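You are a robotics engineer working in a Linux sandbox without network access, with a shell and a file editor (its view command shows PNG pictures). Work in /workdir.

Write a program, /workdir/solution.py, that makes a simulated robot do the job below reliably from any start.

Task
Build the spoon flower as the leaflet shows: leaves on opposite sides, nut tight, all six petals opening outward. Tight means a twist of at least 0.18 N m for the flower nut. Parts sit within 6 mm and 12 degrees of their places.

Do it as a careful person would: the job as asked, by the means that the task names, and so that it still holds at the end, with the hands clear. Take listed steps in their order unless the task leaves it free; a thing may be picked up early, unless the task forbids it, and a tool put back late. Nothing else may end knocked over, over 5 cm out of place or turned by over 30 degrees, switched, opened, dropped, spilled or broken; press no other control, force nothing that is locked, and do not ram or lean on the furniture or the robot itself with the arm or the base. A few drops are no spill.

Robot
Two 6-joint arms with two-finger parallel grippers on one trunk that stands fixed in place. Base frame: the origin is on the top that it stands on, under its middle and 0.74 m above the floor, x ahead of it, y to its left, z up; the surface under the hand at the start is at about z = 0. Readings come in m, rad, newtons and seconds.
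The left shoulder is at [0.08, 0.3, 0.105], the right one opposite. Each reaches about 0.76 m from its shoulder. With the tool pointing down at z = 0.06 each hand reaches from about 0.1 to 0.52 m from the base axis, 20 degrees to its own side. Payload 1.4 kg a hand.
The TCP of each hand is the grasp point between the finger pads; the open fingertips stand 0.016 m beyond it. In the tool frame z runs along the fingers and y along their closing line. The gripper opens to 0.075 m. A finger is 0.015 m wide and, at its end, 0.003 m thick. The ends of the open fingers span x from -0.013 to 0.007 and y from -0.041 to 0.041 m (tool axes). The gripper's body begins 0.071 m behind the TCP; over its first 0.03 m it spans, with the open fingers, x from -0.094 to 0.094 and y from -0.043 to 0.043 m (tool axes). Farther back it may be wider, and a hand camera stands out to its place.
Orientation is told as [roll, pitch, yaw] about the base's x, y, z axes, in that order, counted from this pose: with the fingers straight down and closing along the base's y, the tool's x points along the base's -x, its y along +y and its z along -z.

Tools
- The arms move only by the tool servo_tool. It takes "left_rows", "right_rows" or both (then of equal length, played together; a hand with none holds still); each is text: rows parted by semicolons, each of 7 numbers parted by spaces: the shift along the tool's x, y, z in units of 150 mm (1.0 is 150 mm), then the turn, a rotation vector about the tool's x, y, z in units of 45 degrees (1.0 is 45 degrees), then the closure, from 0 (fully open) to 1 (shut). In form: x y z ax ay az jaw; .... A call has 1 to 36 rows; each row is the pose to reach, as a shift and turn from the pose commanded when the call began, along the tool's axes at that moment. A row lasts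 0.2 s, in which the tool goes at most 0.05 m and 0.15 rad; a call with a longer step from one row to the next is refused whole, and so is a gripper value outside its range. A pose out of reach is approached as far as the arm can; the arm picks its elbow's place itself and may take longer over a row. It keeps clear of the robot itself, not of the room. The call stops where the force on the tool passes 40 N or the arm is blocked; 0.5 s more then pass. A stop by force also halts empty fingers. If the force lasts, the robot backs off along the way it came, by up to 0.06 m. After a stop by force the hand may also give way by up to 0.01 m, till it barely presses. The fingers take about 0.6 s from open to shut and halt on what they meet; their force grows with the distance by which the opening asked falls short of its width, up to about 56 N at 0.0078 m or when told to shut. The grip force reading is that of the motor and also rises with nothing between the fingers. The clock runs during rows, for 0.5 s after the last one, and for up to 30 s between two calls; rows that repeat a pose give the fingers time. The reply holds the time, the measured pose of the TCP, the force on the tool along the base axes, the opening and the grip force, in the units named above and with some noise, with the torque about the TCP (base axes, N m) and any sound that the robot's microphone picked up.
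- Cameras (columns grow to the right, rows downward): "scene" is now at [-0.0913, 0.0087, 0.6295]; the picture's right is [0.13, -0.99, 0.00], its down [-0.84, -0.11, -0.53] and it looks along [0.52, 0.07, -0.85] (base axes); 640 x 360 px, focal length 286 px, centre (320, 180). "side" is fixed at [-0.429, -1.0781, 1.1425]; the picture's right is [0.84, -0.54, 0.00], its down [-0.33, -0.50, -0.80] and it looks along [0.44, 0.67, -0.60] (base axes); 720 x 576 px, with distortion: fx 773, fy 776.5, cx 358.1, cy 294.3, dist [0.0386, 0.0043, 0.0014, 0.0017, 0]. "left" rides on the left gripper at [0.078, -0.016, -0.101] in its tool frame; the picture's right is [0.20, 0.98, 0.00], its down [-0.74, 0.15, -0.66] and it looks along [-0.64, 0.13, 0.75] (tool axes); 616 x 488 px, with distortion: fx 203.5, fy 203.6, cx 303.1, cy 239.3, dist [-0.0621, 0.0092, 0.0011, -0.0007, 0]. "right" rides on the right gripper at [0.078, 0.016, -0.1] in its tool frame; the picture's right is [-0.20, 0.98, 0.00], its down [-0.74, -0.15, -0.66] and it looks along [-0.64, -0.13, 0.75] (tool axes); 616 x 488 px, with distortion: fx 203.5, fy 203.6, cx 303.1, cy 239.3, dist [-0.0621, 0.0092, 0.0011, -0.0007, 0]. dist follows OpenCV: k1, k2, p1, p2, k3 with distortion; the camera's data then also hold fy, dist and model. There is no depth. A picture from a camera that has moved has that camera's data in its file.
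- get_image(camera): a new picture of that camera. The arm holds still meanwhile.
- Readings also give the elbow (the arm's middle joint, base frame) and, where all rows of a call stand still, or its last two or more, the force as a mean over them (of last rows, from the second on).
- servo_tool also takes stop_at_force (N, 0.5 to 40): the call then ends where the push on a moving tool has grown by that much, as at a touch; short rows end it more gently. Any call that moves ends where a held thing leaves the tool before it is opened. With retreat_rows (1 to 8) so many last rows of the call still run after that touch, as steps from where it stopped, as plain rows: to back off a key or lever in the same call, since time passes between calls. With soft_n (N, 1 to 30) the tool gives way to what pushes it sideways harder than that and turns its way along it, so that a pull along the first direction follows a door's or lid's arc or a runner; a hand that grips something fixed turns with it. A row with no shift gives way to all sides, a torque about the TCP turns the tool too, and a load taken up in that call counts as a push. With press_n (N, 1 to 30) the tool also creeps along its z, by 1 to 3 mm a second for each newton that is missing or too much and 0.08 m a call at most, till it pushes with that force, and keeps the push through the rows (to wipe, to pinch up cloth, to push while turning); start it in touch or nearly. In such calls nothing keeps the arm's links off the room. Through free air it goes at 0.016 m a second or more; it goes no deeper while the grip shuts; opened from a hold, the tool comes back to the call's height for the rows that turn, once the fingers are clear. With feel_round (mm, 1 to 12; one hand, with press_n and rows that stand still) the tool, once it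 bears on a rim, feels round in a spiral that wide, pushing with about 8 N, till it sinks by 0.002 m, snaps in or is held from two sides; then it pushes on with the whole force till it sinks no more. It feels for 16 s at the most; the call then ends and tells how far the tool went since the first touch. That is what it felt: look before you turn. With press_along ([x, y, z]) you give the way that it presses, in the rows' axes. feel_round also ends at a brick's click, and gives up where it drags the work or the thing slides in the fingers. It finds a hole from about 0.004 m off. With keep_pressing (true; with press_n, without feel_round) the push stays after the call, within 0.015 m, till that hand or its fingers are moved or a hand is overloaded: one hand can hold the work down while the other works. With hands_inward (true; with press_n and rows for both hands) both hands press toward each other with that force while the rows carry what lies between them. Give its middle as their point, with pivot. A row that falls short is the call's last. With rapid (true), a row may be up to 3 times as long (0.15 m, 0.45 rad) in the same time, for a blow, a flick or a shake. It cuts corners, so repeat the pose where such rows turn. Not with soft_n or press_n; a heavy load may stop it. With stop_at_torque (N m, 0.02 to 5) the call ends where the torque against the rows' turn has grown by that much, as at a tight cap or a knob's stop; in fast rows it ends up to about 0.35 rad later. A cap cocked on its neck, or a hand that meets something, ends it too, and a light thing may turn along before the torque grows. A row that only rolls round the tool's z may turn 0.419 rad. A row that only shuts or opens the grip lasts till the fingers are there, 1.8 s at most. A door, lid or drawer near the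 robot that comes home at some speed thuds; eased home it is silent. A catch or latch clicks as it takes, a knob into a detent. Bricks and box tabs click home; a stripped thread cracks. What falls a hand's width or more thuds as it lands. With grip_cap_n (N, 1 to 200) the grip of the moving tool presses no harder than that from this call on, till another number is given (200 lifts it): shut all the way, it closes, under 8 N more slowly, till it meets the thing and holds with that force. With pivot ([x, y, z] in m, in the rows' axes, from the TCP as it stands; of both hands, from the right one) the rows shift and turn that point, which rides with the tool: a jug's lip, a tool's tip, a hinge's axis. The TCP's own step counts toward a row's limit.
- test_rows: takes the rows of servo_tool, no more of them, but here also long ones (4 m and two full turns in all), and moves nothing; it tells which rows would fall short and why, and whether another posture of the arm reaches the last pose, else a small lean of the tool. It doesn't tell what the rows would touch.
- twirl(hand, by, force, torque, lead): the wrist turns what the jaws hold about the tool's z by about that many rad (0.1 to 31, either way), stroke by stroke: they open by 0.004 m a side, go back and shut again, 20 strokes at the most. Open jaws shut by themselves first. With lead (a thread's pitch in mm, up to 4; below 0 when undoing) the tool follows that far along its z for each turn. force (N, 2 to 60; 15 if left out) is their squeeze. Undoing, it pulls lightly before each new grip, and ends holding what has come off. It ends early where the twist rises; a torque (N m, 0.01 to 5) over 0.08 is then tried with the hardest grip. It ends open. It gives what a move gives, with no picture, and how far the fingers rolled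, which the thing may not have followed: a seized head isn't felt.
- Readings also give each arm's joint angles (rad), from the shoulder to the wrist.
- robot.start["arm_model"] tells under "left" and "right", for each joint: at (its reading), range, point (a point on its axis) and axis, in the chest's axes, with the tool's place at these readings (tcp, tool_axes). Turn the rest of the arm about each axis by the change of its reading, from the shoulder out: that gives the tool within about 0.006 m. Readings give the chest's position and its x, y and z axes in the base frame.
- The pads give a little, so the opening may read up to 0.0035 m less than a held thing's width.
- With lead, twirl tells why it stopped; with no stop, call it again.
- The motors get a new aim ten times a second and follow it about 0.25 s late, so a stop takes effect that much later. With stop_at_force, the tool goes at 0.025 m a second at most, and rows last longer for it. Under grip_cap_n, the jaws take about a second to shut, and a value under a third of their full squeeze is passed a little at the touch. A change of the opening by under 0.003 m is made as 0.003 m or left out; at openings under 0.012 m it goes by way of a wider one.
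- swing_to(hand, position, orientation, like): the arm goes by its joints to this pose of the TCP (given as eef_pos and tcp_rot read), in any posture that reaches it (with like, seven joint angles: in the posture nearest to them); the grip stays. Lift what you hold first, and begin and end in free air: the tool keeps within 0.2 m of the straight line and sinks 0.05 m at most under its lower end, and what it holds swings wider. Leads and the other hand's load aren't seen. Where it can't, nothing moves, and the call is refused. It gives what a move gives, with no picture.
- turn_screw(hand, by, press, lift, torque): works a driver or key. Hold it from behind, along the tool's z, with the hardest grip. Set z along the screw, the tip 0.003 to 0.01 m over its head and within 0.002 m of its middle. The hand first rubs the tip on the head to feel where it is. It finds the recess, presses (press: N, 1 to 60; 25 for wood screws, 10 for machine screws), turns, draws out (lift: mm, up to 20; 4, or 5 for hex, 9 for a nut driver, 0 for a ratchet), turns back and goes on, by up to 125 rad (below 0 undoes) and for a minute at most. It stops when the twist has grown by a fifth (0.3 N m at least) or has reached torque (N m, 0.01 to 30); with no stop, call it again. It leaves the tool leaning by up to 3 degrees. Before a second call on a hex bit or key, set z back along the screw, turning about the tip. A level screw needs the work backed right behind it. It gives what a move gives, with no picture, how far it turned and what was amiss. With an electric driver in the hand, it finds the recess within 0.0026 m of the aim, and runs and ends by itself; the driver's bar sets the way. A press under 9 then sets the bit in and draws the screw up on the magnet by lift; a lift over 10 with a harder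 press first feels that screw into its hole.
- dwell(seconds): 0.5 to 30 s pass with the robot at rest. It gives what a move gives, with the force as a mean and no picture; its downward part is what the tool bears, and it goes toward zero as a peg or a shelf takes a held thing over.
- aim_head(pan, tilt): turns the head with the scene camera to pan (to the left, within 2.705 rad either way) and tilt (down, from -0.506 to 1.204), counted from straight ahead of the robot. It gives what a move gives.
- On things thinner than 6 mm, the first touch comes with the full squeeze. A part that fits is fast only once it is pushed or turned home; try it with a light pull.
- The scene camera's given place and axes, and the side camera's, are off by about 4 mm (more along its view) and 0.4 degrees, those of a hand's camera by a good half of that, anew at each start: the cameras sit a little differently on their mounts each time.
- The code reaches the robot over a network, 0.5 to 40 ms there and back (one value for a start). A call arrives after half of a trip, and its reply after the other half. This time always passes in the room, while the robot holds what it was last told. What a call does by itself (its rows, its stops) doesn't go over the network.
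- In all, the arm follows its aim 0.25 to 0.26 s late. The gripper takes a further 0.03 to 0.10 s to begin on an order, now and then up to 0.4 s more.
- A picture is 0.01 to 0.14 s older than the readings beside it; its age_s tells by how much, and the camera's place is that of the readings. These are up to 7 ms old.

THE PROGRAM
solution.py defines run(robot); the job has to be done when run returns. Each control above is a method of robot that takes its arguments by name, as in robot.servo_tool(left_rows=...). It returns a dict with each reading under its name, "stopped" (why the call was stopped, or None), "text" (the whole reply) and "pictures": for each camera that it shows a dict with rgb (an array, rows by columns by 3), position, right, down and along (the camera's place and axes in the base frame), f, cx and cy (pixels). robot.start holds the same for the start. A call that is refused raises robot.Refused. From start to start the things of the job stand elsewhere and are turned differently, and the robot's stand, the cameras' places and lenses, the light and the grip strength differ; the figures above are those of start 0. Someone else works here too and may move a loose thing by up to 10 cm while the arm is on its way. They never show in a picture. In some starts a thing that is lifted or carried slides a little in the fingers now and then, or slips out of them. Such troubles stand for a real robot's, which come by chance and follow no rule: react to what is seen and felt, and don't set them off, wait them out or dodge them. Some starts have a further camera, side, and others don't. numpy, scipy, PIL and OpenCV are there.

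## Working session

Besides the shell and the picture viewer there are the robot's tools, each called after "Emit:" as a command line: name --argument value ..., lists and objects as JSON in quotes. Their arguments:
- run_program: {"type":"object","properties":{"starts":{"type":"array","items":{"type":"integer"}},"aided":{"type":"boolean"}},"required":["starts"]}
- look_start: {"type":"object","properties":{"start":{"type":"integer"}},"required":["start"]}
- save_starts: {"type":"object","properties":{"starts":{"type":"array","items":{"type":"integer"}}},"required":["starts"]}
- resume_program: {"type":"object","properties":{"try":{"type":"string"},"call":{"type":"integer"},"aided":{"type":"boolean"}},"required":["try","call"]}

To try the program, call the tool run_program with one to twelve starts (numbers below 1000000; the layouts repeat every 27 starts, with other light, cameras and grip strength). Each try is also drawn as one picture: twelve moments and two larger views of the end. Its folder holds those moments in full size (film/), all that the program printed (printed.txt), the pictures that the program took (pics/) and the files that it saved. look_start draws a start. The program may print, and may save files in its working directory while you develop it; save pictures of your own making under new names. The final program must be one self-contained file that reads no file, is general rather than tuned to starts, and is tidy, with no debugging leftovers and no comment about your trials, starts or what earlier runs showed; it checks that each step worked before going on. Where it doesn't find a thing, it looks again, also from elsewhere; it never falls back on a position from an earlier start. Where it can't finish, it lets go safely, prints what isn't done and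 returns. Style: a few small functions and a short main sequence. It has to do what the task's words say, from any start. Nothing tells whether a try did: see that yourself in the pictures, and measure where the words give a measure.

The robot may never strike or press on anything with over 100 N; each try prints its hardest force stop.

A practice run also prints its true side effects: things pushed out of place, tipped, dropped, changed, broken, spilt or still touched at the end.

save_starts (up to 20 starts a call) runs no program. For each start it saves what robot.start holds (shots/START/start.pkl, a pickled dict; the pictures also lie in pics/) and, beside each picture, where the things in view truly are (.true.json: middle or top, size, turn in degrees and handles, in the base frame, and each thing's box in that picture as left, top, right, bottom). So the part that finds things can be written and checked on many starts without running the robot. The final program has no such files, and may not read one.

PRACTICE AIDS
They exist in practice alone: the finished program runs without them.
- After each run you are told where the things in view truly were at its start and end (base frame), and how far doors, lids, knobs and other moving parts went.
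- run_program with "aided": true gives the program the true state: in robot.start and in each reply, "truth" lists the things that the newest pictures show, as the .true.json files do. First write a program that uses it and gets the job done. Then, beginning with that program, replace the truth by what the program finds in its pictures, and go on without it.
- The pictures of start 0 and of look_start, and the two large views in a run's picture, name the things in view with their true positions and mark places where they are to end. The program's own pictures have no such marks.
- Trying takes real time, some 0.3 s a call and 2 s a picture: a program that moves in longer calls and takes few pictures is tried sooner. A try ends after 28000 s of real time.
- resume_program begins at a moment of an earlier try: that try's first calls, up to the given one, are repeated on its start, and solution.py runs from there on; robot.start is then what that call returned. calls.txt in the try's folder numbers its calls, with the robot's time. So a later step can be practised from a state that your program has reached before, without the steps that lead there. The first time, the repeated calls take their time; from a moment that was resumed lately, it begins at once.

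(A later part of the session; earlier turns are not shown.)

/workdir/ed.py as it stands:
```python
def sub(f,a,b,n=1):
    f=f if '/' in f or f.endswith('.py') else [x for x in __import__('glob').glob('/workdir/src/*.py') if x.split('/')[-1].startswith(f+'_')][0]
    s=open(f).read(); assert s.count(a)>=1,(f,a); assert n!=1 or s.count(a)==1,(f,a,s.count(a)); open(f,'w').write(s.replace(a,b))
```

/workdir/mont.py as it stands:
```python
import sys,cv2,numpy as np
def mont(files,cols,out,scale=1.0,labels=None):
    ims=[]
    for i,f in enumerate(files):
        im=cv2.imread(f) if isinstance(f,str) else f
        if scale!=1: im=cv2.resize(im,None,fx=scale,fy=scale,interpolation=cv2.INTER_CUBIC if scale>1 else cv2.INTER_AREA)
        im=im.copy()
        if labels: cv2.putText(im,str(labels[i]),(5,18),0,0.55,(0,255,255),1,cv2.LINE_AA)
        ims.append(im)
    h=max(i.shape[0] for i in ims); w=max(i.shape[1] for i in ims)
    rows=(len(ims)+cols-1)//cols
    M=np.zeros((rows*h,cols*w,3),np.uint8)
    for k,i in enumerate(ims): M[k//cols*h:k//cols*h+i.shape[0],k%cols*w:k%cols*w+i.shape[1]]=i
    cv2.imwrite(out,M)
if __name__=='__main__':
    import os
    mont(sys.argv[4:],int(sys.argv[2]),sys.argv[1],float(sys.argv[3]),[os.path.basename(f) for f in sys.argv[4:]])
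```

```bash
cd /workdir; cat src/j_survey.py src/k_pick.py
```

```text
# ---------------------------------------------------------------- looking over the bench

def bench_end(view):
    """The y of the bench's left end."""
    cells = grid((-0.05, 0.5), (-0.2, 1.1), (0, 0), 4 * MM)[:, :, 0]
    pixels = view.project(cells)
    tone, shown = sample(tones(view), pixels), view.shows(pixels)
    usual = np.median(tone[shown & (abs(cells) < 0.2).all(-1)], 0)
    bare = shown & (abs(tone - usual) < [0.55, 0.1, 0.15]).all(-1)
    label = cv2.connectedComponents(bare.astype(np.uint8))[1]
    bare &= np.bincount(label.ravel())[label] > 400
    return cells[0, np.flatnonzero(bare.sum(0) > 8)[-1], 1]


def wake(world):
    """Lifts both hands and finds the bench's end."""
    for arm in world.arms:
        if abs(arm.q[0]) > 0.4:         # turned aside, it may reach past the bench, so it first draws in
            arm.travel(np.r_[arm.q[0], np.array([-15, 107, 85]) * DEG, arm.q[4:]])
        arm.travel(FOLDED + [arm.q[0].clip(-0.4, 0.4), 0, 0, 0, 0, 0])
    world.robot.aim_head(pan=0.4, tilt=1.05)
    world.end = bench_end(world.look())
    world.limits[1, 1] = world.end + 0.045


def outlooks(arm, points, distances, rises):
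    """Random hand poses in reach, and their cameras, that look down on one of the points from those distances and slopes."""
    def draw(low, high):
        return RNG.uniform(low, high, 30000)

    camera = (shift(*RNG.choice(points, 30000).T) @ turn("z", draw(-np.pi, np.pi)) @ turn("y", np.arccos(-draw(*rises)))
              @ shift(z=-np.exp(draw(*np.log(distances)))) @ turn("z", draw(-np.pi, np.pi))
              @ turn("x", draw(-0.3, 0.7)) @ turn("y", draw(-0.7, 0.7)))
    camera = camera[slack(arm.joints(camera @ inv(arm.mount()))) > 0.12]
    return camera @ inv(arm.mount()), camera


def in_sight(arm, cameras, targets, margin):
    """Which targets lie in the picture of each camera pose, by that margin beside the arm's own hand."""
    P = apply(inv(cameras), targets)
    shown = (abs(P[..., :2]) + 2 * margin < [1.3, 1.05] * P[..., 2:]).all(-1)
    for solid in hand_solids(arm.gap):
        shown[shown] = ~solid.hides(arm.mount()[:3, 3], apply(arm.mount(), P[shown]), margin)
    return shown


def lookouts(world, arm, targets, count, covered, height):
    """Hand poses that show the targets from near by, above all those that are little covered so far."""
    hand, camera = outlooks(arm, targets, (height - 0.07, 0.42), (0.7, 1))
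    q, eye = arm.joints(hand), camera[:, :3, 3]
    good = np.flatnonzero((camera[:, 2, 2] < -0.55) & (abs(eye[:, 2] - height) < 0.09) & (hand[:, 2, 3] > height - 0.11))[:2500]
    good = good[world.space(arm, alone=True).clearance(q[good], arm.gap) > 15 * MM]
    q, hand, eye = q[good], hand[good], eye[good, None]
    worth = in_sight(arm, camera[good], targets, 5 * MM) * eye[..., 2] / np.maximum(norm(targets - eye, axis=-1), height) ** 5
    chosen = []
    for _ in range(count if len(good) else 0):
        best = np.log(20 + covered + worth).sum(1).argmax()
        chosen.append(best)
        covered += worth[best]
        worth[norm(eye - eye[best], axis=(1, 2)) < 0.08] *= 0.2
    return hand[sorted(chosen, key=lambda i: q[i, 5])]


def tour(world, counts, height, used=()):
    """So many pictures of the work place by each hand's camera, from about that height, to add to those already used."""
    targets = grid((0.02, 0.62), (world.end - 0.76, world.end), (0, 0), 0.05).reshape(-1, 3)
    targets = targets[cKDTree(world.clutter).query(targets)[0] > 0.02]
    views, covered = [], np.zeros(len(targets))
    for view in used:
        covered += view.shows(view.project(targets)) * view.eye[2] / np.maximum(norm(targets - view.eye, axis=1), height) ** 5
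    for arm, count in zip((world.right, world.left), counts):
        for T in lookouts(world, arm, targets, count, covered, height):
            with contextlib.suppress(Failed):
                world.move(arm, T)
                views.append(world.look(arm))
        world.park(arm)
    return views


def high_tour(world):
    """A tour on which the hands keep above all that may stand on the bench."""
    for arm in world.arms:
        world.park(arm)
    top = world.stand.shape.points[:, 2].max() + 6 * MM
    world.clutter = np.vstack([world.clutter, grid((0.26, 0.54), (-0.8, 1), (top, top), 0.01).reshape(-1, 3),
                               grid((0.54, 0.8), (-0.8, 1), (0.2, 0.28), 0.01).reshape(-1, 3)])
    return tour(world, (10, 13), 0.27)


def viewpoint(space, point, eyes, rises, size):
    """The hand pose from which the camera adds most to what these eyes tell of a thing of that size at the point.
    It looks down at a slope between the rises. Returns the doubt that is left and the pose."""
    def told(eye):
        ray = unit(point - eye)
        return (np.eye(3) - ray[:, :, None] * ray[:, None]) / np.maximum(norm(point - eye, axis=1), 0.1 + size)[:, None, None] ** 2

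    arm = space.arm
    hand, camera = outlooks(arm, [point], (0.09 + size, 0.5), rises)
    good = in_sight(arm, camera, point, 20 * MM)[:, 0]
    hand, eye = hand[good], camera[good, :3, 3]
    doubt = np.trace(inv(told(np.reshape(eyes, (-1, 3))).sum(0) + told(eye) + 5 * np.eye(3)), axis1=1, axis2=2)
    for some in np.array_split(np.argsort(doubt), 1 + len(doubt) // 100):
        sight = point + unit(eye[some] - point)[:, None] * np.arange(size, 0.09 + size, 2 * MM)[:, None]
        some = some[space.tree.query(sight)[0].min(1) > 3 * MM]
        for i in some[space.clearance(arm.joints(hand[some]), arm.gap) > 10 * MM]:
            if apart(np.c_[np.linspace(point, eye[i], 60), np.zeros(60)], space.other) > 3 * MM:
                return doubt[i], hand[i]
    return np.inf, None


def look_closer(world, point, count, rises, size, used=()):
    """Near pictures of a point from different sides, and from others than those already used."""
    views = []
    for _ in range(count):
        eyes = [view.eye for view in [*used, *views]]
        doubt, T, arm = min(((*viewpoint(world.space(arm, alone=True), point, eyes, rises, size), arm) for arm in world.arms),
                            key=first)
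        with contextlib.suppress(Failed):
            if T is not None:
                world.move(arm, T)
                if apart(np.c_[np.linspace(point, (T @ arm.mount())[:3, 3], 30), np.full(30, size)], world.space(arm).other) < 0:
                    world.park(world.other(arm))
                views.append(world.look(arm))
    return views


def find_fixtures(world, views):
    """Finds the stand and the boards, and by them the errors of the arms."""
    votes, things = Votes(views, world.end), []
    for kind in FIXTURES:
        places = [p for p in votes.peaks(kind, 8) if all(norm((p - thing.middle)[:2]) > 0.1 for thing in things)]
        T, merit = max((guess(votes, kind, 0, p, 0) for p in places), key=lambda each: each[1], default=(None, 0))
        if merit < 0.15:
            raise Failed(f"the {kind} is not in sight")
        things.append(Part(kind, T))
    calibrate(world, views, things, (50, 40, 30, 24, 18, 12, 8, 6, 4, 3, 2, 2))
    for board in things[1:]:
        ways = [board.T, board.T @ turn("z", np.pi)]
        board.T = max(ways, key=lambda T: sum(evidence(board.shape, T, view, 2)[2].sum() for view in views))
    return things


def find_parts(world, votes, kind, count, earlier):
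    """Adds parts of a kind to the world till there are so many; doubtful ones are looked at again from near by."""
    def is_new(part, others):
        alike = [apply(p.T, p.shape.skin) for p in others if p.kind == "stand" or KINDS[p.kind][0] == KINDS[kind][0]]
        skin = apply(part.T, part.shape.skin)
        return (cKDTree(np.vstack(alike)).query(skin)[0] < 4 * MM).mean() < 0.35 and -6 * MM < skin[:, 2].min() < 0.03

    def by_score(parts):
        return sorted(parts, key=lambda part: -part.score)

    found, missing = [], count - len(world.loose(kind))
    done = [part for part in world.parts + votes.checked if part.kind == kind]
    places = [p for p in votes.peaks(kind, 99) if all(norm(p - part.middle) > 0.025 for part in done)][:2 * missing + 8]
    places += [part.middle for part in earlier if all(norm(part.middle - p) > 0.025 for p in places + [p.middle for p in done])]
    guesses = [examine(votes, kind, p, [part.T for part in earlier if norm(part.middle - p) < 0.025]) for p in places]
    for part in by_score(guesses):
        if sum(each.score > 0.52 for each in found) < missing and part.score > 0.3 and is_new(part, world.parts + found):
            if part.score < 0.62:
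                for view in look_closer(world, part.middle, 2, (0.55, 1), 0.04):
                    votes.add(view)
                part = examine(votes, kind, part.middle, [part.T], 3)
                votes.checked += [part] * (part.score < 0.36)
            if all(norm(part.middle - each.middle) > 0.01 for each in found):
                found.append(part)
    for part in by_score(found):
        if len(world.loose(kind)) < count and part.score > 0.42 and is_new(part, world.parts):
            world.parts.append(part)


def find_loose(world, votes, earlier):
    """Finds the parts for the steps that are left. While some are missing, it looks from further places."""
    kinds = [STEPS[step][0] for step in world.to_do()]
    for _ in range(3):
        for view in tour(world, (3, 8), 0.19, votes.views):
            votes.add(view)
        for kind in "holder", "petal", "leaf", "sleeve", "disc", "nut":
            if len(world.loose(kind)) < kinds.count(kind):
                find_parts(world, votes, kind, kinds.count(kind), [part for part in earlier if part.kind == kind])
        if len(world.parts) == len(FIXTURES) + len(kinds):
            break


def flats(stand, views):
    """How far the stem's flats are turned in the stand's frame, by the steps in tone across the stem."""
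    turns, cells = np.arange(-30, 30) * DEG, grid((0, 0), (-7 * MM, 7 * MM), (0.135, 0.166), 0.1 * MM)[0]
    merit = np.zeros(len(turns))
    for view in views:
        eye = apply(inv(stand), view.eye)[0]
        strip = sample(tones(view), view.project(apply(stand @ turn("z", heading(eye)), cells)))
        step = np.sqrt(np.median(norm(np.gradient(ndimage.uniform_filter1d(strip, 30, 1), axis=0), axis=-1), 1))
        step -= ndimage.gaussian_filter1d(step, 8)
        angles = wrap(turns - heading(eye), np.pi / 3)[:, None] + np.array([-90, -30, 30, 90]) * DEG
        corners = np.sin(angles) / (1 / (4.65 * MM) - np.cos(angles) / norm(eye[:2]))
        alone = np.minimum(np.diff(corners, prepend=-1), np.diff(corners, append=1)).clip(max=MM) / (2 * MM) + 0.5
        shifts = np.linspace(-MM, MM, 21)[:, None, None]
        merit += (alone * np.interp(corners + shifts, cells[:, 0, 1], step)).sum(-1).max(0)
    return turns[merit.argmax()]


def by_leaves(stand, votes):
    """How far the stand is turned in its frame, by where the pictures show its leaves."""
    turns, skin = np.arange(-180, 180, 2) * DEG, stand.shape.skin
    blades = skin[(norm(skin[:, :2], axis=1) > 0.035) & (abs(skin[:, 2] - 0.1) < 0.055)][::20]
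    points = apply(stand.T @ turn("z", turns), blades)
    seen = [vote(view, points, view.colours) for view in votes.views]
    return turns[sum(weight * (label == list(COLOURS).index("green")) for label, weight in seen).sum(1).argmax()]


def level(part):
    """Takes a part that seems nearly to lie as it would on level ground to do just that."""
    up = turn("y", pitch_of(part) * DEG)[2, :3]
    lean = np.cross(up, part.T[2, :3])
    if norm(lean) * np.ptp(part.shape.points, axis=0).max() < 4 * MM:
        part.T = part.T @ shift(*part.shape.middle) @ twist(np.r_[0, 0, 0, lean]) @ shift(*-part.shape.middle)


def survey(world):
    """Looks over the bench and finds the stand, the loose parts and all that is in the way."""
    stand, known, views = world.stand, world.stand.T, high_tour(world)
    things = find_fixtures(world, views)
    votes = Votes(views, world.end)
    stand.T = shift(*things[0].T[:2, 3]) @ turn("z", heading(stand.T[:3, 0]))
    if LEAF in world.built:
        stand.T = stand.T @ turn("z", by_leaves(stand, votes))
    earlier, world.parts = world.parts, [stand] + things[1:]
    world.clutter = clutter(views, world.parts, world.end)
    votes.discount(world.clutter)
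    world.limits[0, 2] = 0.045          # till the loose parts are known, the hands keep above them
    find_loose(world, votes, earlier)
    near = look_closer(world, apply(stand.T, [0, 0, 0.16])[0], 4, (0.1, 0.6), 0.035 if HOLDER in world.built else 0.012)
    world.limits[0, 2] = -1
    calibrate(world, votes.views + near, world.parts, (12, 10, 8, 6, 4, 3, 2, 2, 1.5))
    for part in world.parts[len(FIXTURES):]:
        level(part)
    yaw = heading(stand.T[:3, 0])
    if LEAF not in world.built:
        yaw = wrap(yaw + flats(stand.T, near) + np.pi / 2, np.pi / 3) - np.pi / 2
    stand.T = shift(*stand.T[:3, 3]) @ turn("z", yaw)
    if LEAF in world.built and (abs(untwist(inv(known) @ stand.T)) < np.repeat([3 * MM, 10 * DEG], 3)).all():
        stand.T = known
    world.clutter = clutter(views, world.parts, world.end)
# ---------------------------------------------------------------- picking parts up

FORCE, UP, BACK = 40, shift(z=LIFT), shift(z=-LIFT)


def check_hold(arm, part):
    if not -4.5 * MM < arm.gap - part.width < 2.5 * MM:
        raise Failed(f"the {part.kind} is not in the {arm.side} hand as it should be")


def close_on(world, arm, part, pose, width):
    """From close by, looks whether the part is still there, and shuts the hand on it in that pose."""
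    start, giver = arm.pose, part.arm
    arm.settle(start, 1.5 * MM)
    screens = [(hand_solids(giver.gap), giver.pose)] if giver else []
    spread = [3 * MM] * 3 + [3 * DEG] * 3 if giver else [4 * MM, 4 * MM, 1.5 * MM, 1e-4, 1e-4, 8 * DEG]
    views, frame = [world.look(arm)], shift(*part.middle)
    T, met = max((fit(part.shape, part.T, views, spread, reaches + (4, 3, 2, 2, 1.5), screens, frame=frame)
                  for reaches in ((), (14, 8))), key=lambda each: each[1].mean())
    if met.mean() < 0.25:
        raise Failed(f"the {part.kind} is no longer where it was")
    goal = T @ pose
    near = shift(*unit((start - part.T @ pose)[:3, 3]) * 9 * MM) @ goal
    arm.glide(start, near, 4 * MM)
    arm.settle(near, 1.2 * MM, 5)
    arm.glide(near, goal)
    if norm((arm.pose - goal)[:3, 3]) > 2 * MM:
        arm.settle(goal, 2 * MM, 4)
    x, _, z = (inv(arm.pose) @ goal)[:3, 3]
    arm.grip(0, 200 if part.kind == "petal" else FORCE)
    part.arm, part.hold, part.width = arm, shift(x, 0, z) @ inv(pose), width
    check_hold(arm, part)


def take(world, arm, part, choice):
    """Picks a part off the bench with the best of these grasps."""
    goal = part.T @ choice.poses[0]
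    world.open(arm, choice.width + SPARE)
    world.make_room(arm, goal)
    world.move(arm, UP @ goal)
    arm.settle(UP @ goal, 1.5 * MM)
    close_on(world, arm, part, choice.poses[0], choice.width)
    arm.glide(arm.pose, shift(z=0.045) @ goal, 8 * MM)
    check_hold(arm, part)


def put(world, arm, place):
    """Sets the part that the arm holds down in that pose."""
    part = world.held(arm)
    goal = shift(z=0.5 * MM) @ place @ inv(part.hold)
    world.make_room(arm, goal)
    world.move(arm, UP @ goal)
    arm.settle(UP @ goal, 1.5 * MM)
    arm.glide(UP @ goal, goal, 3 * MM)
    part.arm, part.T = None, shift(*(arm.pose - goal)[:2, 3]) @ place
    arm.grip(part.width + SPARE)
    arm.glide(goal, UP @ goal, 8 * MM)


def relocate(world, part, taker, wanted):
    helper, choice, place = better_place(world, part, taker, wanted)
    take(world, helper, part, choice)
    put(world, helper, place)


def pick_up(world, arm, part, wanted):
    """Picks a part up with one of the wanted grasps; if need be, it is first put in a better place."""
    for _ in range(3):
        choice = to_pick(world.space(arm, [part], alone=True), part.T, wanted, MM)
        if len(choice.poses):
            return take(world, arm, part, choice)
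        relocate(world, part, arm, wanted)
    raise Failed(f"the {part.kind} cannot be picked up as it has to be")


@functools.cache
def offers():
    """Easy poses of the right hand between the two arms."""
    batches = (forward("right", q[slack(q) > 15 * DEG]) for q in RNG.uniform(LOW, HIGH, (20, 20000, 6)))
    return np.concatenate([poses[(abs(poses[:, :3, 3] - [0.28, 0, 0.21]) < [0.17, 0.3, 0.13]).all(1)] for poses in batches])


def beside(pose, width, wanted):
    """The wanted grasps that the left hand can take while the right one holds the part in that pose."""
    left, right = hand_balls("left", wanted.width + SPARE), hand_balls("right", width + SPARE)
    for balls in left, right:
        balls[2 * len(FINGER_BALLS):, 3] += 6 * MM
    room = apart(carry(wanted.poses, left), carry(pose, right)) - 3 * MM
    reached = (slack(backward("left", offers()[:300, None] @ inv(pose) @ wanted.poses)) > 15 * DEG).mean(0)
    return wanted.rated(np.minimum(room, (reached - 0.015) * 0.1), 0)


def meeting(world, part, wanted):
    """The pose in which the right hand is to hold the part out, and the grasp with which the left one takes it."""
    wanted = beside(inv(part.hold), part.width, wanted)
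    T, which = RNG.choice(offers(), 20000) @ part.hold, RNG.integers(len(wanted.poses), size=20000)
    hands = [(world.right, T @ inv(part.hold), part.width + SPARE), (world.left, T @ wanted.poses[which], wanted.width + SPARE)]
    good = np.flatnonzero(slack(world.left.joints(hands[1][1])) > 10 * DEG)[:500]
    room, bodies = [], []
    for arm, poses, gap in hands:
        stations = [(poses[good], gap), (poses[good] @ BACK, gap)]
        room.append(room_along(world.space(arm, [part], alone=True), stations))
        pieces = [body(arm, arm.joints(poses), gap) for poses, _ in stations]
        balls = np.concatenate([each for hand, links in pieces for each in (hand, links + BERTH)], 1)
        bodies.append(balls[:, balls[0, :, 3] > 0.012])
    room = np.min(room + [apart(*bodies) - 10 * MM], 0)
    if room.max() < 2 * MM:
        raise Failed(f"no room to hand the {part.kind} over")
    best = good[(np.minimum(room, 12 * MM) + wanted.merit[which[good]] - T[good, 2, 3] / 50 - (room < 2 * MM)).argmax()]
    return T[best], wanted.poses[which[best]]


def hand_over(world, part, wanted):
    """Passes a part from the right hand to the left one."""
    left, right = world.arms
    T, pose = meeting(world, part, wanted)
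    world.open(left, wanted.width + SPARE)
    giving, gap = T @ inv(part.hold), part.width + SPARE
    world.move(right, giving)
    right.settle(giving, 1.5 * MM)
    part.T = right.pose @ part.hold
    world.follow(left, left.joints(part.T @ pose @ BACK))
    left.settle(part.T @ pose @ BACK, 1.5 * MM)
    close_on(world, left, part, pose, wanted.width)
    right.grip(gap)
    right.glide(giving, giving @ BACK, 6 * MM)


def swung(T, pad, degrees):
    """The poses of a held part that has swung between the pads."""
    return pad @ turn("y", np.array(degrees) * DEG) @ inv(pad) @ T


def inspect(world, part):
    """Shows the part in the left hand to the right camera from several sides, to learn how it lies between the pads."""
    left, right = world.arms
    mirror = np.diag([1, -1, 1, 1])
    poses = RNG.choice(mirror @ offers() @ mirror, 400)
    middles = apply(poses @ part.hold, part.shape.middle)[:, 0]
    room = world.space(left, alone=True).clearance(left.joints(poses), left.gap, part.load())
    pose = poses[(5 * np.minimum(room, 0.03) - norm(middles - [0.25, -0.1, 0.08], axis=1)).argmax()]
    world.move(left, pose)
    left.settle(pose, 1)
    views, T = [world.look(left)], left.pose @ part.hold
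    for _ in range(3):
        post = viewpoint(world.space(right), apply(T, part.shape.middle)[0], [view.eye for view in views], (0.2, 1), 0.04)[1]
        with contextlib.suppress(Blocked):
            if post is not None:
                world.follow(right, right.joints(post))
                views.append(world.look(right))
    pad = left.pose @ PAD
    options = dict(views=views, spread=[2 * MM] * 3 + [6 * DEG] * 3, reaches=(8, 5, 5, 4, 3, 2, 2, 1.5, 1.5),
                   screens=[(hand_solids(left.gap), left.pose)], frame=pad)
    T = best_fit(part.shape, swung(T, pad, range(-48, 49, 12)), **options)[0]
    T, met = search(part.shape, T, **options)
    if met.mean() < 0.35:
        raise Failed(f"the {part.kind} is not seen in the left hand")
    part.hold = inv(left.pose) @ T


@functools.lru_cache(8)
def first_grasp(world, kind, pitch, wanted):
    """The arm that is to pick a part up, and its grasps: the left one if it can at once hold it as wanted."""
    choice = from_above(kind, pitch, wanted)
    if len(choice.poses):
        return world.left, choice
    choice = from_above(kind, pitch, grasps(kind, False)[0])
    fitting = np.array([beside(pose, choice.width, wanted).best for pose in choice.poses]).clip(min=-1)
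    return world.right, choice.rated(fitting - fitting.max(initial=-0.5) + 4 * MM, 0)


def fetch(world, kind, wishes):
    """Gets the handiest part of that kind into the left hand, held as in one of the wishes."""
    plans = []
    for part in world.loose(kind):
        spaces, movable = {arm: world.space(arm, [part], alone=True) for arm in world.arms}, ease(world, part)
        for wanted in wishes:
            arm, choice = first_grasp(world, kind, pitch_of(part), wanted)
            if len(choice.poses):
                merit = max(to_pick(spaces[arm], part.T, choice, MM).best, movable - 0.05, -1) + wanted.best
                plans.append((merit - 0.06 * (arm is world.right), part, wanted, arm, choice))
    if not plans:
        raise Failed(f"there is no {kind} that can be taken")
    _, part, wanted, arm, choice = max(plans, key=first)
    pick_up(world, arm, part, choice)
    if arm is world.right:
        hand_over(world, part, wanted)
    return part


def put_away(world, arm):
    """Sets down what the arm still holds, wherever there is room."""
    part = world.held(arm)
    space, held = world.space(arm, alone=True), Grasps(inv(part.hold)[None], np.zeros(1), part.width)
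    for place in free_places(space, part.kind, KINDS[part.kind][1][:1], 1.5):
        if to_pick(space, place, held, 1.5 * MM).best > -1:
            return put(world, arm, place)
    raise Failed(f"no place for the {part.kind}")
```

```bash
cd /workdir; cat src/l_mount.py src/m_main.py
```

```text
# ---------------------------------------------------------------- mounting parts

STEM_TOP, SOCKET_TOP = 189 * MM, 170 * MM
TURNS = {"sleeve": 18, "leaf": 1, "holder": 6, "disc": 18, "nut": 18, "petal": 1}    # in how many ways each part fits
NUT_RUN, STROKE = 7 * MM, 90 * DEG     # how far the nut runs down the thread, and how far one stroke turns it
TWEAKS = (shift(*np.r_[np.zeros((1, 3)), ring(1.2 * MM, 0, 6), ring(2 * MM, 0, 4, 0.5)].T)
          @ turn("z", np.array([0, 4, -4, 8, -8, 12, -12, 2, -2, 6, -6]) * DEG))
NUT_TILT = 30 * DEG                    # of the hand that turns it
TWIST = 0.25                           # N m; 0.18 counts as tight


def at_height(world, T, height):
    """The same poses at that height over the stand's foot."""
    return shift(z=world.stand.T[2, 3] + height - T[..., 2, 3]) @ T


def rim_of(world, kind, seat):
    """The pose in which a part first meets the stem or its socket."""
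    return at_height(world, seat, SOCKET_TOP if kind == "petal" else STEM_TOP)


def release_gap(kind, width):
    return width + (SPARE / 2 if kind == "petal" else SPARE)


def room_to_mount(world, space, kind, seats, poses, width):
    """The clearance with which the hand can bring the part to each seat in each grasp, and let go."""
    low = at_height(world, seats, np.maximum(seats[:, 2, 3] - world.stand.T[2, 3], 0.145))[:, None]
    above, gap = shift(z=12 * MM) @ rim_of(world, kind, seats)[:, None], release_gap(kind, width)
    stations = [(low @ poses, gap), (above @ poses, width)] + [(low @ poses @ shift(z=-back), gap) for back in (LIFT / 3, LIFT)]
    return room_along(space, stations)


def wishes_for(world, kind, seats):
    """The families of grasps in which a part can be mounted on one of these seats."""
    space = world.space(world.left, alone=True)
    wishes = [choice.rated(room_to_mount(world, space, kind, seats, choice.poses, choice.width).max(0), 1.5 * MM)
              for choice in grasps(kind)]
    return [wanted for wanted in wishes if len(wanted.poses)]


def choose_sides(world):
    """Takes another pair of the stem's flats for the leaves if the arm cannot bring them to the leaflet's pair."""
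    def merit(angle):
        seats = world.seat(LEAF) @ turn("z", np.array([[angle], [angle + np.pi]]))
        return min(4 * MM, *[max([from_above("leaf", 20, wanted).best for wanted in wishes_for(world, "leaf", seat)] + [-1])
                             for seat in seats])

    world.stand.T = world.stand.T @ turn("z", max([0, 60 * DEG, -60 * DEG], key=merit))


def register(world, view, spot, screens):
    """Shifts the view so that it shows the flower around that spot where it is known to be."""
    def merit(start):
        met = shifted_edges(view, view.project(apply(start, points)), normals, reach)[1]
        return met.sum() - (norm(start - stand.T) / (2 * MM)) ** 2

    stand, ray = world.stand, spot - view.eye
    piece, reach = stand.shape.near(apply(inv(stand.T), spot)[0], 0.05), max(6, round(view.f[0] * 7 * MM / norm(ray)))
    points, normals = outline(piece, stand.T, view, screens)
    T = max(shift(*np.outer(unit(ray), np.arange(-6, 6.1, 1.5) * MM)) @ stand.T, key=merit)
    T, met = fit(piece, T, [view], [2.5 * MM] * 3 + [1e-5] * 3, (reach, 3, 2, 2, 1.5), screens, loose=0)
    view.T = stand.T @ inv(T) @ view.T
    return met.mean()


def lookout_posts(world, part, spot):
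    """Poses of the right hand from which it sees, across the left camera's view, the spot where the part is to go in."""
    space, posts = world.space(world.right), []
    eyes = [(world.left.pose @ world.left.mount())[:3, 3]]
    for _ in range(2 if part.kind == "petal" else 1):
        T = viewpoint(space, spot, eyes, (0, 0.85), 8 * MM if part.kind == "petal" else 0.03)[1]
        if T is not None:
            posts.append(T)
            eyes.append((T @ world.right.mount())[:3, 3])
    return posts


def measure(world, part, posts):
    """Finds the held part's pose against the flower in the same pictures, and from it how the hand holds it."""
    left, right = world.arms
    views = [world.look(left)]
    for post in posts:
        with contextlib.suppress(Blocked):
            if norm(right.pose - post) > 0.1:
                world.follow(right, right.joints(post))
            views.append(world.look(right))
    posts.reverse()
    pad, T, hand = left.pose @ PAD, left.pose @ part.hold, (hand_solids(left.gap), left.pose)
    seen = [register(world, view, T[:3, 3], [hand, (part.shape.solids, T)]) for view in views]
    options = dict(screens=[hand, (world.stand.shape.solids, world.stand.T)], loose=0.25 * MM, frame=pad)
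    fine, turns = (5, 4, 3, 2, 2, 1.5, 1.5), np.array([0.01, 2 if part.kind == "petal" else 0.01, 0.01]) * DEG
    T, met = fit(part.shape, T, views, np.r_[[2 * MM] * 3, turns], fine, **options)
    if met.mean() < 0.55:       # it may have slid or swung between the pads
        spread = np.r_[4 * MM, 2 * MM, 4 * MM, turns + [0, 4 * DEG, 0]]
        slid = best_fit(part.shape, swung(T, pad, (-24, -13, -6, 0, 6, 13, 24)), views, spread, (12, 7) + fine, **options)
        T, met = slid if slid[1].mean() > met.mean() + 0.04 else (T, met)
    if max(seen) < 0.3 or met.mean() < 0.3:
        raise Failed(f"the {part.kind} and the flower are not seen where they should be")
    if part.kind == "petal":    # what counts is where its tang is
        T = fit(part.shape.near(0, 22 * MM), T, views, [MM] * 3 + [1e-4] * 3, fine[-4:], options["screens"], 0.1 * MM)[0]
    change, part.hold = untwist(inv(T) @ left.pose @ part.hold), inv(left.pose) @ T
    if norm(change[3:]) > 9 * DEG:
        raise Failed(f"the {part.kind} has swung in the grip")
    return T


def enter(world, part, seat):
    """Lines the held part up over the stem or its socket, by sight, and starts it in."""
    def hand(height):
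        return shift(z=height * MM) @ aim @ inv(part.hold)

    arm = world.left
    aim = rim = rim_of(world, part.kind, seat)
    arm.settle(hand(10))
    posts = lookout_posts(world, part, rim[:3, 3] + [0, 0, 5 * MM])
    measure(world, part, posts)
    for offset in np.r_[np.zeros((2, 3)), ring(1.3 * MM, 0, 4), ring(2 * MM, 0, 4, np.pi / 4)]:
        aim = rim @ shift(*offset)
        for _ in range(4):
            arm.settle(hand(4), 0.4 * MM, 4)
            if norm((measure(world, part, posts) - aim)[:2, 3]) < 0.8 * MM:
                break
        for start, depth in (4, -1.5), (-1.5, -3.5):
            arm.glide(hand(start), hand(depth), 1.1 * MM)
            arm.press(hand(depth), aim[:3, 3], 1.5)
            x, y, z = (measure(world, part, posts) - rim)[:3, 3]
            if z < -2.3 * MM and np.hypot(x, y) < 3 * MM:
                return
            if z > -0.6 * MM:
                break
        arm.glide(arm.pose, shift(z=6 * MM - z) @ arm.pose, 3 * MM)
    raise Failed(f"the {part.kind} does not go in")


def lower(world, part, seat):
    """Takes the started part down as far as the hand has room. Where it catches, it is pressed, then shifted and twisted."""
    def hand(height):
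        return shift(z=height) @ way[count - 1] @ tweak @ inv(part.hold)

    def left():
        return (arm.pose - hand(0))[2, 3]

    arm, gap = world.left, release_gap(part.kind, part.width)
    way = shift(z=np.arange((arm.pose @ part.hold - seat)[2, 3].clip(0), -1.5 * MM, -0.5 * MM)) @ seat
    poses = way @ inv(part.hold)
    room = room_along(world.space(arm, alone=True), [(poses, gap), (poses @ BACK, gap)])
    count = max(1, np.logical_and.accumulate((room > 2 * MM) | (way[:, 2, 3] > 0.145)).sum())
    world.make_room(arm, np.r_[poses[:count], poses[:count] @ BACK])
    for number, tweak in enumerate(TWEAKS):
        if number:
            arm.glide(arm.pose, hand(left() + 3 * MM), 2 * MM)
        before = np.inf
        while 2.5 * MM < left() < before - 1.5 * MM:
            before = left()
            arm.glide(hand(before), hand(max(before - 7 * MM, 0)), 1.5 * MM)
            if left() > max(before - 3 * MM, 2.5 * MM):
                arm.press(hand(left() - MM), (arm.pose @ part.hold)[:3, 3], 2)
        if left() < 4.5 * MM:
            return
    raise Failed(f"the {part.kind} sticks")


def confirm(world, step, seat):
    """Looks whether the part of a step sits at that seat, if in doubt again from elsewhere, and notes what is seen."""
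    kind, stand, views = STEPS[step][0], world.stand, []
    shape, middle = SHAPES[kind], apply(seat, SHAPES[kind].middle)[0]
    for _ in range(2):
        world.record(step, seat)
        fresh = look_closer(world, middle, 2, (0.15, 0.75), 0.035, views)
        world.record(step, None)
        for view in fresh:
            register(world, view, middle, [(shape.solids, seat)])
        views += fresh
        T, met = search(shape, seat, views, [0.5 * MM, 0.5 * MM, MM, 2 * DEG, 2 * DEG, 5 * DEG], (5, 5, 4, 3, 2, 2, 1.5),
                        [(stand.shape.solids, stand.T)])
        if met.mean() > 0.4 and norm((T - seat)[:3, 3]) < 3.5 * MM:
            world.record(step, T if kind in BOWLS else seat @ turn("z", heading((inv(seat) @ T)[:3, 0])))
            return True
    return False


def bring(world, part, seats):
    """Takes the held part, from above and from outside, over the seat that suits the hand best, and returns that seat."""
    arm, kind, grasp = world.left, part.kind, inv(part.hold)
    space = world.space(arm, alone=True)
    room = room_to_mount(world, space, kind, seats, grasp, part.width)[:, 0]
    if room.max() < -1.5 * MM:
        raise Failed(f"the {kind} cannot be mounted as the hand holds it")
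    seat = seats[(np.minimum(room, 5 * MM) - abs(arm.joints(seats @ grasp)[:, 4:]).sum(1) * MM).argmax()]
    way = rim_of(world, kind, seat) @ shift(*np.linspace([0, 0, 12], [18 * (kind == "petal"), 0, 36], 7).T * MM) @ grasp
    way = way[:max(1, np.logical_and.accumulate(room_along(space, [(way, part.width)]) > 1.5 * MM).sum())]
    world.make_room(arm, way)
    world.move(arm, way[-1])
    arm.glide(way[-1], way[0], 5 * MM)
    return seat


def mount(world, step):
    """Fetches the part of a step and puts it on the flower."""
    kind, arm = STEPS[step][0], world.left
    seats = world.seat(step) @ turn("z", np.arange(TURNS[kind]) * 2 * np.pi / TURNS[kind])
    part = fetch(world, kind, wishes_for(world, kind, seats))
    for attempt in range(3):
        if attempt or kind == "petal":
            inspect(world, part)
        seat = bring(world, part, seats)
        try:
            enter(world, part, seat)
            lower(world, part, seat)
            break
        except Failed:
            rise = (rim_of(world, kind, seat) - arm.pose @ part.hold)[2, 3] + 20 * MM
            arm.glide(arm.pose, shift(z=max(rise, 10 * MM)) @ arm.pose, 3 * MM)
            check_hold(arm, part)
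            if attempt == 2:
                raise
    pose = arm.pose
    world.parts.remove(part)
    arm.grip(release_gap(kind, part.width))
    arm.glide(pose, pose @ BACK, 5 * MM)
    if not confirm(world, step, seat):
        raise Failed(f"the {kind} is not in its place")


def firm_stroke(arm, path, force):
    """Turns the nut in small steps, the first ones with open fingers, and returns the greatest twist that it met.
    That shows in how much more the last joint lags behind its command than in free air."""
    lags, most = [], 0
    with contextlib.suppress(Failed):
        for q in path:
            if len(lags) == 4:
                arm.grip(0, force)
            arm.send([q] * 3)
            lags.append(abs(q[5] - arm.q[5]))
            if len(lags) > 5:
                most = max(most, (np.mean(lags[-2:]) - np.mean(lags[1:4])) * STIFFNESS[5] / np.cos(NUT_TILT))
            if most > TWIST:
                break
    return most


def tighten(world):
    """Runs the nut down with a light grip, stroke by stroke, and then twists it tight with a firmer one."""
    def hand(angle, sunk):
        return seat @ shift(z=-sunk) @ turn("z", start - angle) @ shift(z=19 * MM) @ pointing(0, NUT_TILT) @ inv(PAD)

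    def swing(angle):
        reached = wrap(heading(hand(0, 0)[:3, 1]) - heading(arm.pose[:3, 1]))
        arm.wiggle(arm.joints(hand(np.linspace(reached, angle, 12), sunk)), fade=0)

    arm, seat, gap = world.left, world.seat(NUT), grasps("nut")[0].width + SPARE
    start = heading(apply(inv(seat), SHOULDER["left"])[0]) + np.pi + STROKE / 2
    world.open(arm, gap)
    world.park(world.right)
    world.move(arm, hand(STROKE / 2, 0) @ BACK)
    arm.glide(hand(STROKE / 2, 0) @ BACK, hand(STROKE / 2, 0), 4 * MM)
    snug, twist_met, force = False, 0, 30
    for stroke in range(45):
        sunk = min(stroke * 0.3 * MM, NUT_RUN - MM)
        swing(0)
        arm.settle(hand(0, sunk), 1.2 * MM)
        angles = np.linspace(0, STROKE, 31)[1:]
        path = arm.joints(hand(angles, sunk + MM * angles / STROKE))
        if snug:
            twist_met = firm_stroke(arm, path, force)
            snug, force = twist_met > 0.1, force + 7 * (twist_met > 0.1)
        else:
            arm.grip(0, 20)
            try:
                arm.send(path[1::2], stop_at_torque=0.11)
            except Failed:
                snug = True
        arm.grip(gap)
        if twist_met > 0.9 * TWIST:
            break
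    swing(STROKE / 2)
    arm.glide(hand(STROKE / 2, sunk), hand(STROKE / 2, sunk) @ BACK, 5 * MM)
    world.tight = twist_met > 0.9 * TWIST and confirm(world, NUT, shift(z=-NUT_RUN) @ seat)
    holder = world.stand.T @ world.built[HOLDER]
    if not world.tight:
        world.record(NUT, seat)
        raise Failed("the nut has not come tight on its seat")
    if not confirm(world, HOLDER, holder):
        world.record(HOLDER, holder)
# ---------------------------------------------------------------- the job

def review(world, steps):
    """Looks which of these steps are done."""
    for step in steps:
        confirm(world, step, world.stand.T @ world.built[step] if step in world.built else world.seat(step))


def free_hands(world):
    """Sets down what the hands still hold and draws them back."""
    for arm in world.arms:
        part = world.held(arm)
        if part and arm.gap < 1.2 * MM:
            world.parts.remove(part)
        elif part:
            put_away(world, arm)
    for arm in world.arms:
        world.park(arm)


def build(world):
    """Takes the steps that are left, in the leaflet's order."""
    if LEAF not in world.built:
        choose_sides(world)
    for part in world.parts[len(FIXTURES):]:
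        if ease(world, part, later=True) < min(ease(world, part) - MM, -2 * MM):    # the flower would shut it off
            relocate(world, part, world.left, grasps(part.kind)[0])
    for step in range(len(STEPS)):
        if step not in world.built:
            mount(world, step)
        if step == NUT and not world.tight:
            tighten(world)
    review(world, range(NUT + 1, len(STEPS) - 1))


def run(robot):
    world = World(robot)
    for attempt in range(10):
        try:
            if world.end is None:
                wake(world)
            free_hands(world)
            survey(world)
            review(world, world.to_do()[:attempt > 0])
            build(world)
        except (Failed, robot.Refused) as trouble:
            print(f"Trouble: {trouble}.")
        if not world.to_do():
            break
    with contextlib.suppress(Failed, robot.Refused):
        free_hands(world)
    undone = [f"{STEPS[step][0]} (step {step + 1})" for step in world.to_do()] + ["tightening the nut"] * (not world.tight)
    print("Not done: " + ", ".join(undone) if undone else "The flower is built.")
```

```bash
cd /workdir; python3 - <<'E'
from ed import *
sub('j','''                votes.checked += [part] * (part.score < 0.36)
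''','''                if part.score < 0.36:
                    votes.checked.append(part)
''')
E
cat runs/051_start38/log.txt | cut -c1-200; cat t4.py; cat data.py; cat show.py; cat core.py; ls runs/051_start38 | head -50
```

```text
   80 c74 v22    tour 21 75
  112 c74 v22 FAILED in find_fixtures the petal board is not in sight ['find_fixtures'] [] []
  112 c74 v22 Traceback (most recent call last):
  File "solution.py", line 2124, in run
    world=World(robot); wake(world); survey(world); kinds=[s[0] for s in STEPS]
                                     ~~~~~~^^^^^^^
  File "solution.py", line 2040, in h
    try: r=g(*a,**k)
           ~^^^^^^^^
  File "solution.py", line 1434, in survey
    things = find_fixtures(world, views)
  File "solution.py", line 2040, in h
    try: r=g(*a,**k)
           ~^^^^^^^^
  File "solution.py", line 1346, in find_fixtures
    raise Failed(f"the {kind} is not in sight")
<run_path>.Failed: the petal board is not in sight

  112 c74 v22 END cpu 14 MB 275
"""part finding on the recorded views of a run: t4.py RUN kind first_tour_end last [only-bad]"""
from show import *
f=folder_of(sys.argv[1]); kind=sys.argv[2]; n1,n2=int(sys.argv[3]),int(sys.argv[4]); S=pickle.load(open(f+'/survey0.pkl','rb')); w=world(); w.built={}; w.end=S['end']; V=[]
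for n in range(1,n2):
    p,a,b,e=pickle.load(open(f'{f}/view{n}.pkl','rb'))[:4]; arm=getattr(w,a[0]); arm.play,arm.gap=a[1:]
    if n>=n1: arm.errors=e
    V.append(View(dict(p,rgb=cv2.imdecode(p['rgb'],1)),arm,b))
    if n==n1-1: things=find_fixtures(w,V)
Q=Votes(V,w.end); Q.discount(S['clutter']); P=Q.peaks(kind,40); TT=[t for t in S['truth'] if NAME.get(t['name'])==kind]
st=[t for t in S['truth'] if t['name']=='flower stand']; off=things[0].T[:3,3]-st[0]['centre']; off[2]=0; I=[];L=[]; seen=[]
for t in TT:
    if any(norm(np.array(t['centre'])-c)<0.01 for c in seen): continue
    seen.append(t['centre'])
    k,T=truth_pose(t); T=shift(*off)@T; c=apply(T,[0.024,0,0.05] if kind=='petal' else SHAPES[k].middle)[0]; d=norm((P-c)[:,:2],axis=1); i=d.argmin(); part=examine(Q,kind,P[i]); vs=Q.nearest(c)
    F,met=fit(SHAPES[k],T,vs,[8*MM]*3+[10*DEG]*3,(5,4,3,2,2,1.5),loose=1.2*MM)
    print(t['centre'],t['tilt'],'peak',i,round(d[i]/MM),'score',round(part.score,2),'err',round(norm(part.middle-off-t['centre'])/MM),'at truth',round(met.mean(),2),[round(float(norm(v.eye-c)),2) for v in vs[:4]],[round(float(guess(Q,kind,p,P[i],y)[1]),2) for p in KINDS[kind][1] for y in (0,3)])
    if len(sys.argv)>5 and part.score>0.5: continue
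    for v in vs[:6]: I.append(crop(v,c,0.07,260)); L.append('')
    for v in vs[:6]:
        u=copy.copy(v); u.rgb=np.uint8([(200,200,200),(200,150,90),(0,160,0),(255,120,0),(255,255,0),(40,40,255),(0,0,0),(255,0,255)])[v.colours]; I.append(crop(u,c,0.07,260)); L.append('')
if I: mont(I,6,'v/a.png',1,L)
if len(sys.argv)>6:
    im=np.uint8((Q.share[list(COLOURS).index(KINDS[kind][0])][:,:,1:4].mean(2)*255).clip(0,255)); im=cv2.cvtColor(cv2.resize(im,None,fx=3,fy=3),cv2.COLOR_GRAY2BGR)
    px=lambda p:(int((p[1]-Q.cells[0,0,0,1])/PITCH*3),int((p[0]-Q.cells[0,0,0,0])/PITCH*3))
    for c in S['clutter']:
        if c[2]>0.03: cv2.circle(im,px(c),1,(255,120,0),-1)
    for i,p in enumerate(P[:30]):
        e=examine(Q,kind,p); cv2.putText(im,f'{i}:{e.score*100:.0f}',px(p),0,0.5,(0,0,255),2); print(i,p,round(e.score,2),end=' | ')
    cv2.imwrite('v/a.png',im)
"""offline replay of survey records"""
from core import *
import pickle,glob,os,time
NAME={'stem sleeve':'sleeve','spoon leaf':'leaf','petal holder':'holder','centre disc':'disc','flower nut':'nut','spoon petal':'petal'}
def truth_pose(t):
    k=NAME[t['name']]; return k,shift(*t['centre'])@turn('z',t['yaw']*DEG)@turn('y',t['tilt']*DEG)@shift(*-SHAPES[k].middle)
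def world():
    w=World.__new__(World); w.robot=None; w.arms=[]
    for side in('left','right'):
        a=Arm.__new__(Arm); a.side=side; a.errors,a.play,a.gap,a.bias=ERROR_MEAN.copy(),np.zeros(6),0.075,np.zeros(6); a.q=FOLDED+[0.4 if side=='left' else -0.4,0,0,0,0,0]; w.arms.append(a)
    w.left,w.right=w.arms; w.parts=[]; w.stand=None; w.limits=np.array([[-0.35,-0.8,-1],[0.9,0.9,2]]); w.clutter=np.array([[0,0,-1.]]); return w
def load(s,cal=True):
    f=sorted(glob.glob(f'/workdir/runs/*_start{s}/survey.pkl'))[-1]; rec,truth,end=pickle.load(open(f,'rb')); w=world(); w.end=end; w.limits[1,1]=end+0.045; V=[]
    for p,a,b in rec:
        arm=None
        if a: arm=getattr(w,a[0]); arm.play,arm.gap=a[1:]
        V.append(View(dict(p,rgb=cv2.imdecode(p['rgb'],1)),arm,b))
    w.scene=V.pop(0); w.ages=[p.get('age_s') for p,a,b in rec[1:]]
    return w,V,truth
def kind(t): return NAME.get(t['name'],t['name'].replace(' parts','').replace('flower ',''))
def calibrated(s):
    """cached: views calibrated on stand and boards"""
    w,V,truth=load(s); f=f'/tmp/cal{s}.pkl'
    if not os.path.exists(f):
        FLAT=np.array([0.03,0.03,1e-4,1e-4,1e-4,0.2]); Q=Votes(V,w.end); things=[]
        for k in('stand','stem board','petal board'):
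            G=[guess(Q,k,0,p,0) for p in Q.peaks(k) if all(norm((p-t.middle)[:2])>0.1 for t in things)]; T,m=max(G,key=lambda g:g[1]); T[2,3]=0
            p=Part(k,T); p.spread=FLAT; things.append(p)
        calibrate(w.arms,V,things,(50,40,30,24,18,12,8,6,4,3,2,2,1.5))
        pickle.dump(([a.errors for a in w.arms],[v.noise for v in V],[(p.kind,p.T) for p in things]),open(f,'wb'))
    E,N,P=pickle.load(open(f,'rb'))
    for a,e in zip(w.arms,E): a.errors=e
    for v,n in zip(V,N): v.noise=n; v.place()
    w.parts=[Part(*p) for p in P]; w.stand=w.parts[0]
    return w,V,truth
def ortho(V,P,far=0.5):
    S=[]
    for v in V:
        px=v.project(P); im=sample(v.rgb,px).astype(np.float16); im[~v.shows(px)|(norm(P-v.eye,axis=-1)>far)]=np.nan; S.append(im)
    S=np.sort(np.array(S),0); n=(S[...,:1]==S[...,:1]).sum(0); return np.nan_to_num(np.take_along_axis(S,(n//2)[None].clip(max=len(S)-1),0)[0])[...,::-1].astype(np.uint8)
def run(folder,state='survey0',upto=999):
    """world (from a state dump) and views of a run folder"""
    folder=glob.glob(f'/workdir/runs/{folder}*')[0] if not os.path.isdir(f'/workdir/runs/{folder}') else f'/workdir/runs/{folder}'
    w=world(); V=[]; w.built=[]; S=None
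    if os.path.exists(f'{folder}/{state}.pkl'):
        S=pickle.load(open(f'{folder}/{state}.pkl','rb')); w.end=S['end']; w.limits[1,1]=w.end+0.045; w.clutter=S['clutter']; w.built=S['built']; w.truth=S['truth']
        w.parts=[Part(k,T,s) for k,T,s,*_ in S['parts']]; w.stand=w.parts[0]
        for a,e in zip(w.arms,S['errors']): a.errors=e
    for n in range(upto):
        f=f'{folder}/view{n}.pkl'
        if not os.path.exists(f): break
        V.append(view(w,f,S is None)); V[-1].n=n
    return w,V
def view(w,f,own=False):
    p,a,b,e=pickle.load(open(f,'rb'))[:4]; arm=None
    if a:
        arm=getattr(w,a[0]); arm.play,arm.gap=a[1:]
        if own: arm.errors=e
    return View(dict(p,rgb=cv2.imdecode(p['rgb'],1)),arm,b)
def restore(file):
    """offline world from a full state dump"""
    S=pickle.load(open(file,'rb')) if isinstance(file,str) else file; w=world(); w.built={}; w.end=S['end']; w.limits[1,1]=w.end+0.045; w.tight=S['tight']; w.truth=S['truth']
    if S['clutter'] is not None: w.clutter=S['clutter']
    for a,*x in zip(w.arms,S['errors'],S['jaw'],S['bias'],S['play'],S['q'],S['gap']): a.errors,a.jaw,a.bias,a.play,a.q,a.gap=x
    for k,T,s,side,hold,width in S['parts']:
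        p=Part(k,T,s); p.arm,p.hold,p.width=side and getattr(w,side),hold,width; w.parts.append(p)
    if w.parts: w.stand=w.parts[0]
    for k,T in S['built'].items(): w.record(k,w.stand.T@T)
    return w
"""overlay the world's belief on recorded views: show.py RUN first last [half] [cols]; each view is drawn with the state recorded at the following view"""
from data import *
from viz import crop
from mont import mont
import sys
def load_view(folder,n):
    p,a,b,e,S=pickle.load(open(f'{folder}/view{n}.pkl','rb')); w=restore(S); arm=a and getattr(w,a[0])
    v=View(dict(p,rgb=cv2.imdecode(p['rgb'],1)),arm,b); v.n=n
    for q in w.parts:
        if q.arm: q.T=q.arm.pose@q.hold
    return w,v
def folder_of(r): return glob.glob(f'/workdir/runs/{r}')[0]
if __name__=='__main__':
    f=folder_of(sys.argv[1]); half=float(sys.argv[4]) if len(sys.argv)>4 else 0.03; I=[];L=[]
    for n in range(int(sys.argv[2]),int(sys.argv[3])+1):
        w,v=load_view(f,n); held=[p for p in w.parts if p.arm]
        c=held[0].middle if held and held[0].kind!='petal' else apply(held[0].T,[0,0,0.02])[0] if held else apply(w.stand.T,[0,0,0.17])[0]
        I.append(crop(v,c,half,300,[(apply(p.T,outline(p.shape,p.T,v)[0]),(0,0,255) if p.arm else (0,255,0)) for p in w.parts if p.arm or p is w.stand])); L.append(f'{n} {v.arm.side} {norm(v.eye-c):.2f}')
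    mont(I,int(sys.argv[5]) if len(sys.argv)>5 else 4,'/workdir/v/a.png',1,L)
import glob
for _f in sorted(glob.glob('/workdir/src/*.py')): exec(compile(open(_f).read(),_f,'exec'))
np.set_printoptions(precision=2,suppress=True,linewidth=200)
_vinit=View.__init__
def _keep(s,p,*a): _vinit(s,p,*a); s.rgb=p['rgb']
View.__init__=_keep
calls.txt
film
film.png
log.txt
pics
printed.txt
solution.py
view0.pkl
view1.pkl
view10.pkl
view11.pkl
view12.pkl
view13.pkl
view14.pkl
view15.pkl
view16.pkl
view17.pkl
view18.pkl
view19.pkl
view2.pkl
view20.pkl
view21.pkl
view3.pkl
view4.pkl
view5.pkl
view6.pkl
view7.pkl
view8.pkl
view9.pkl
```

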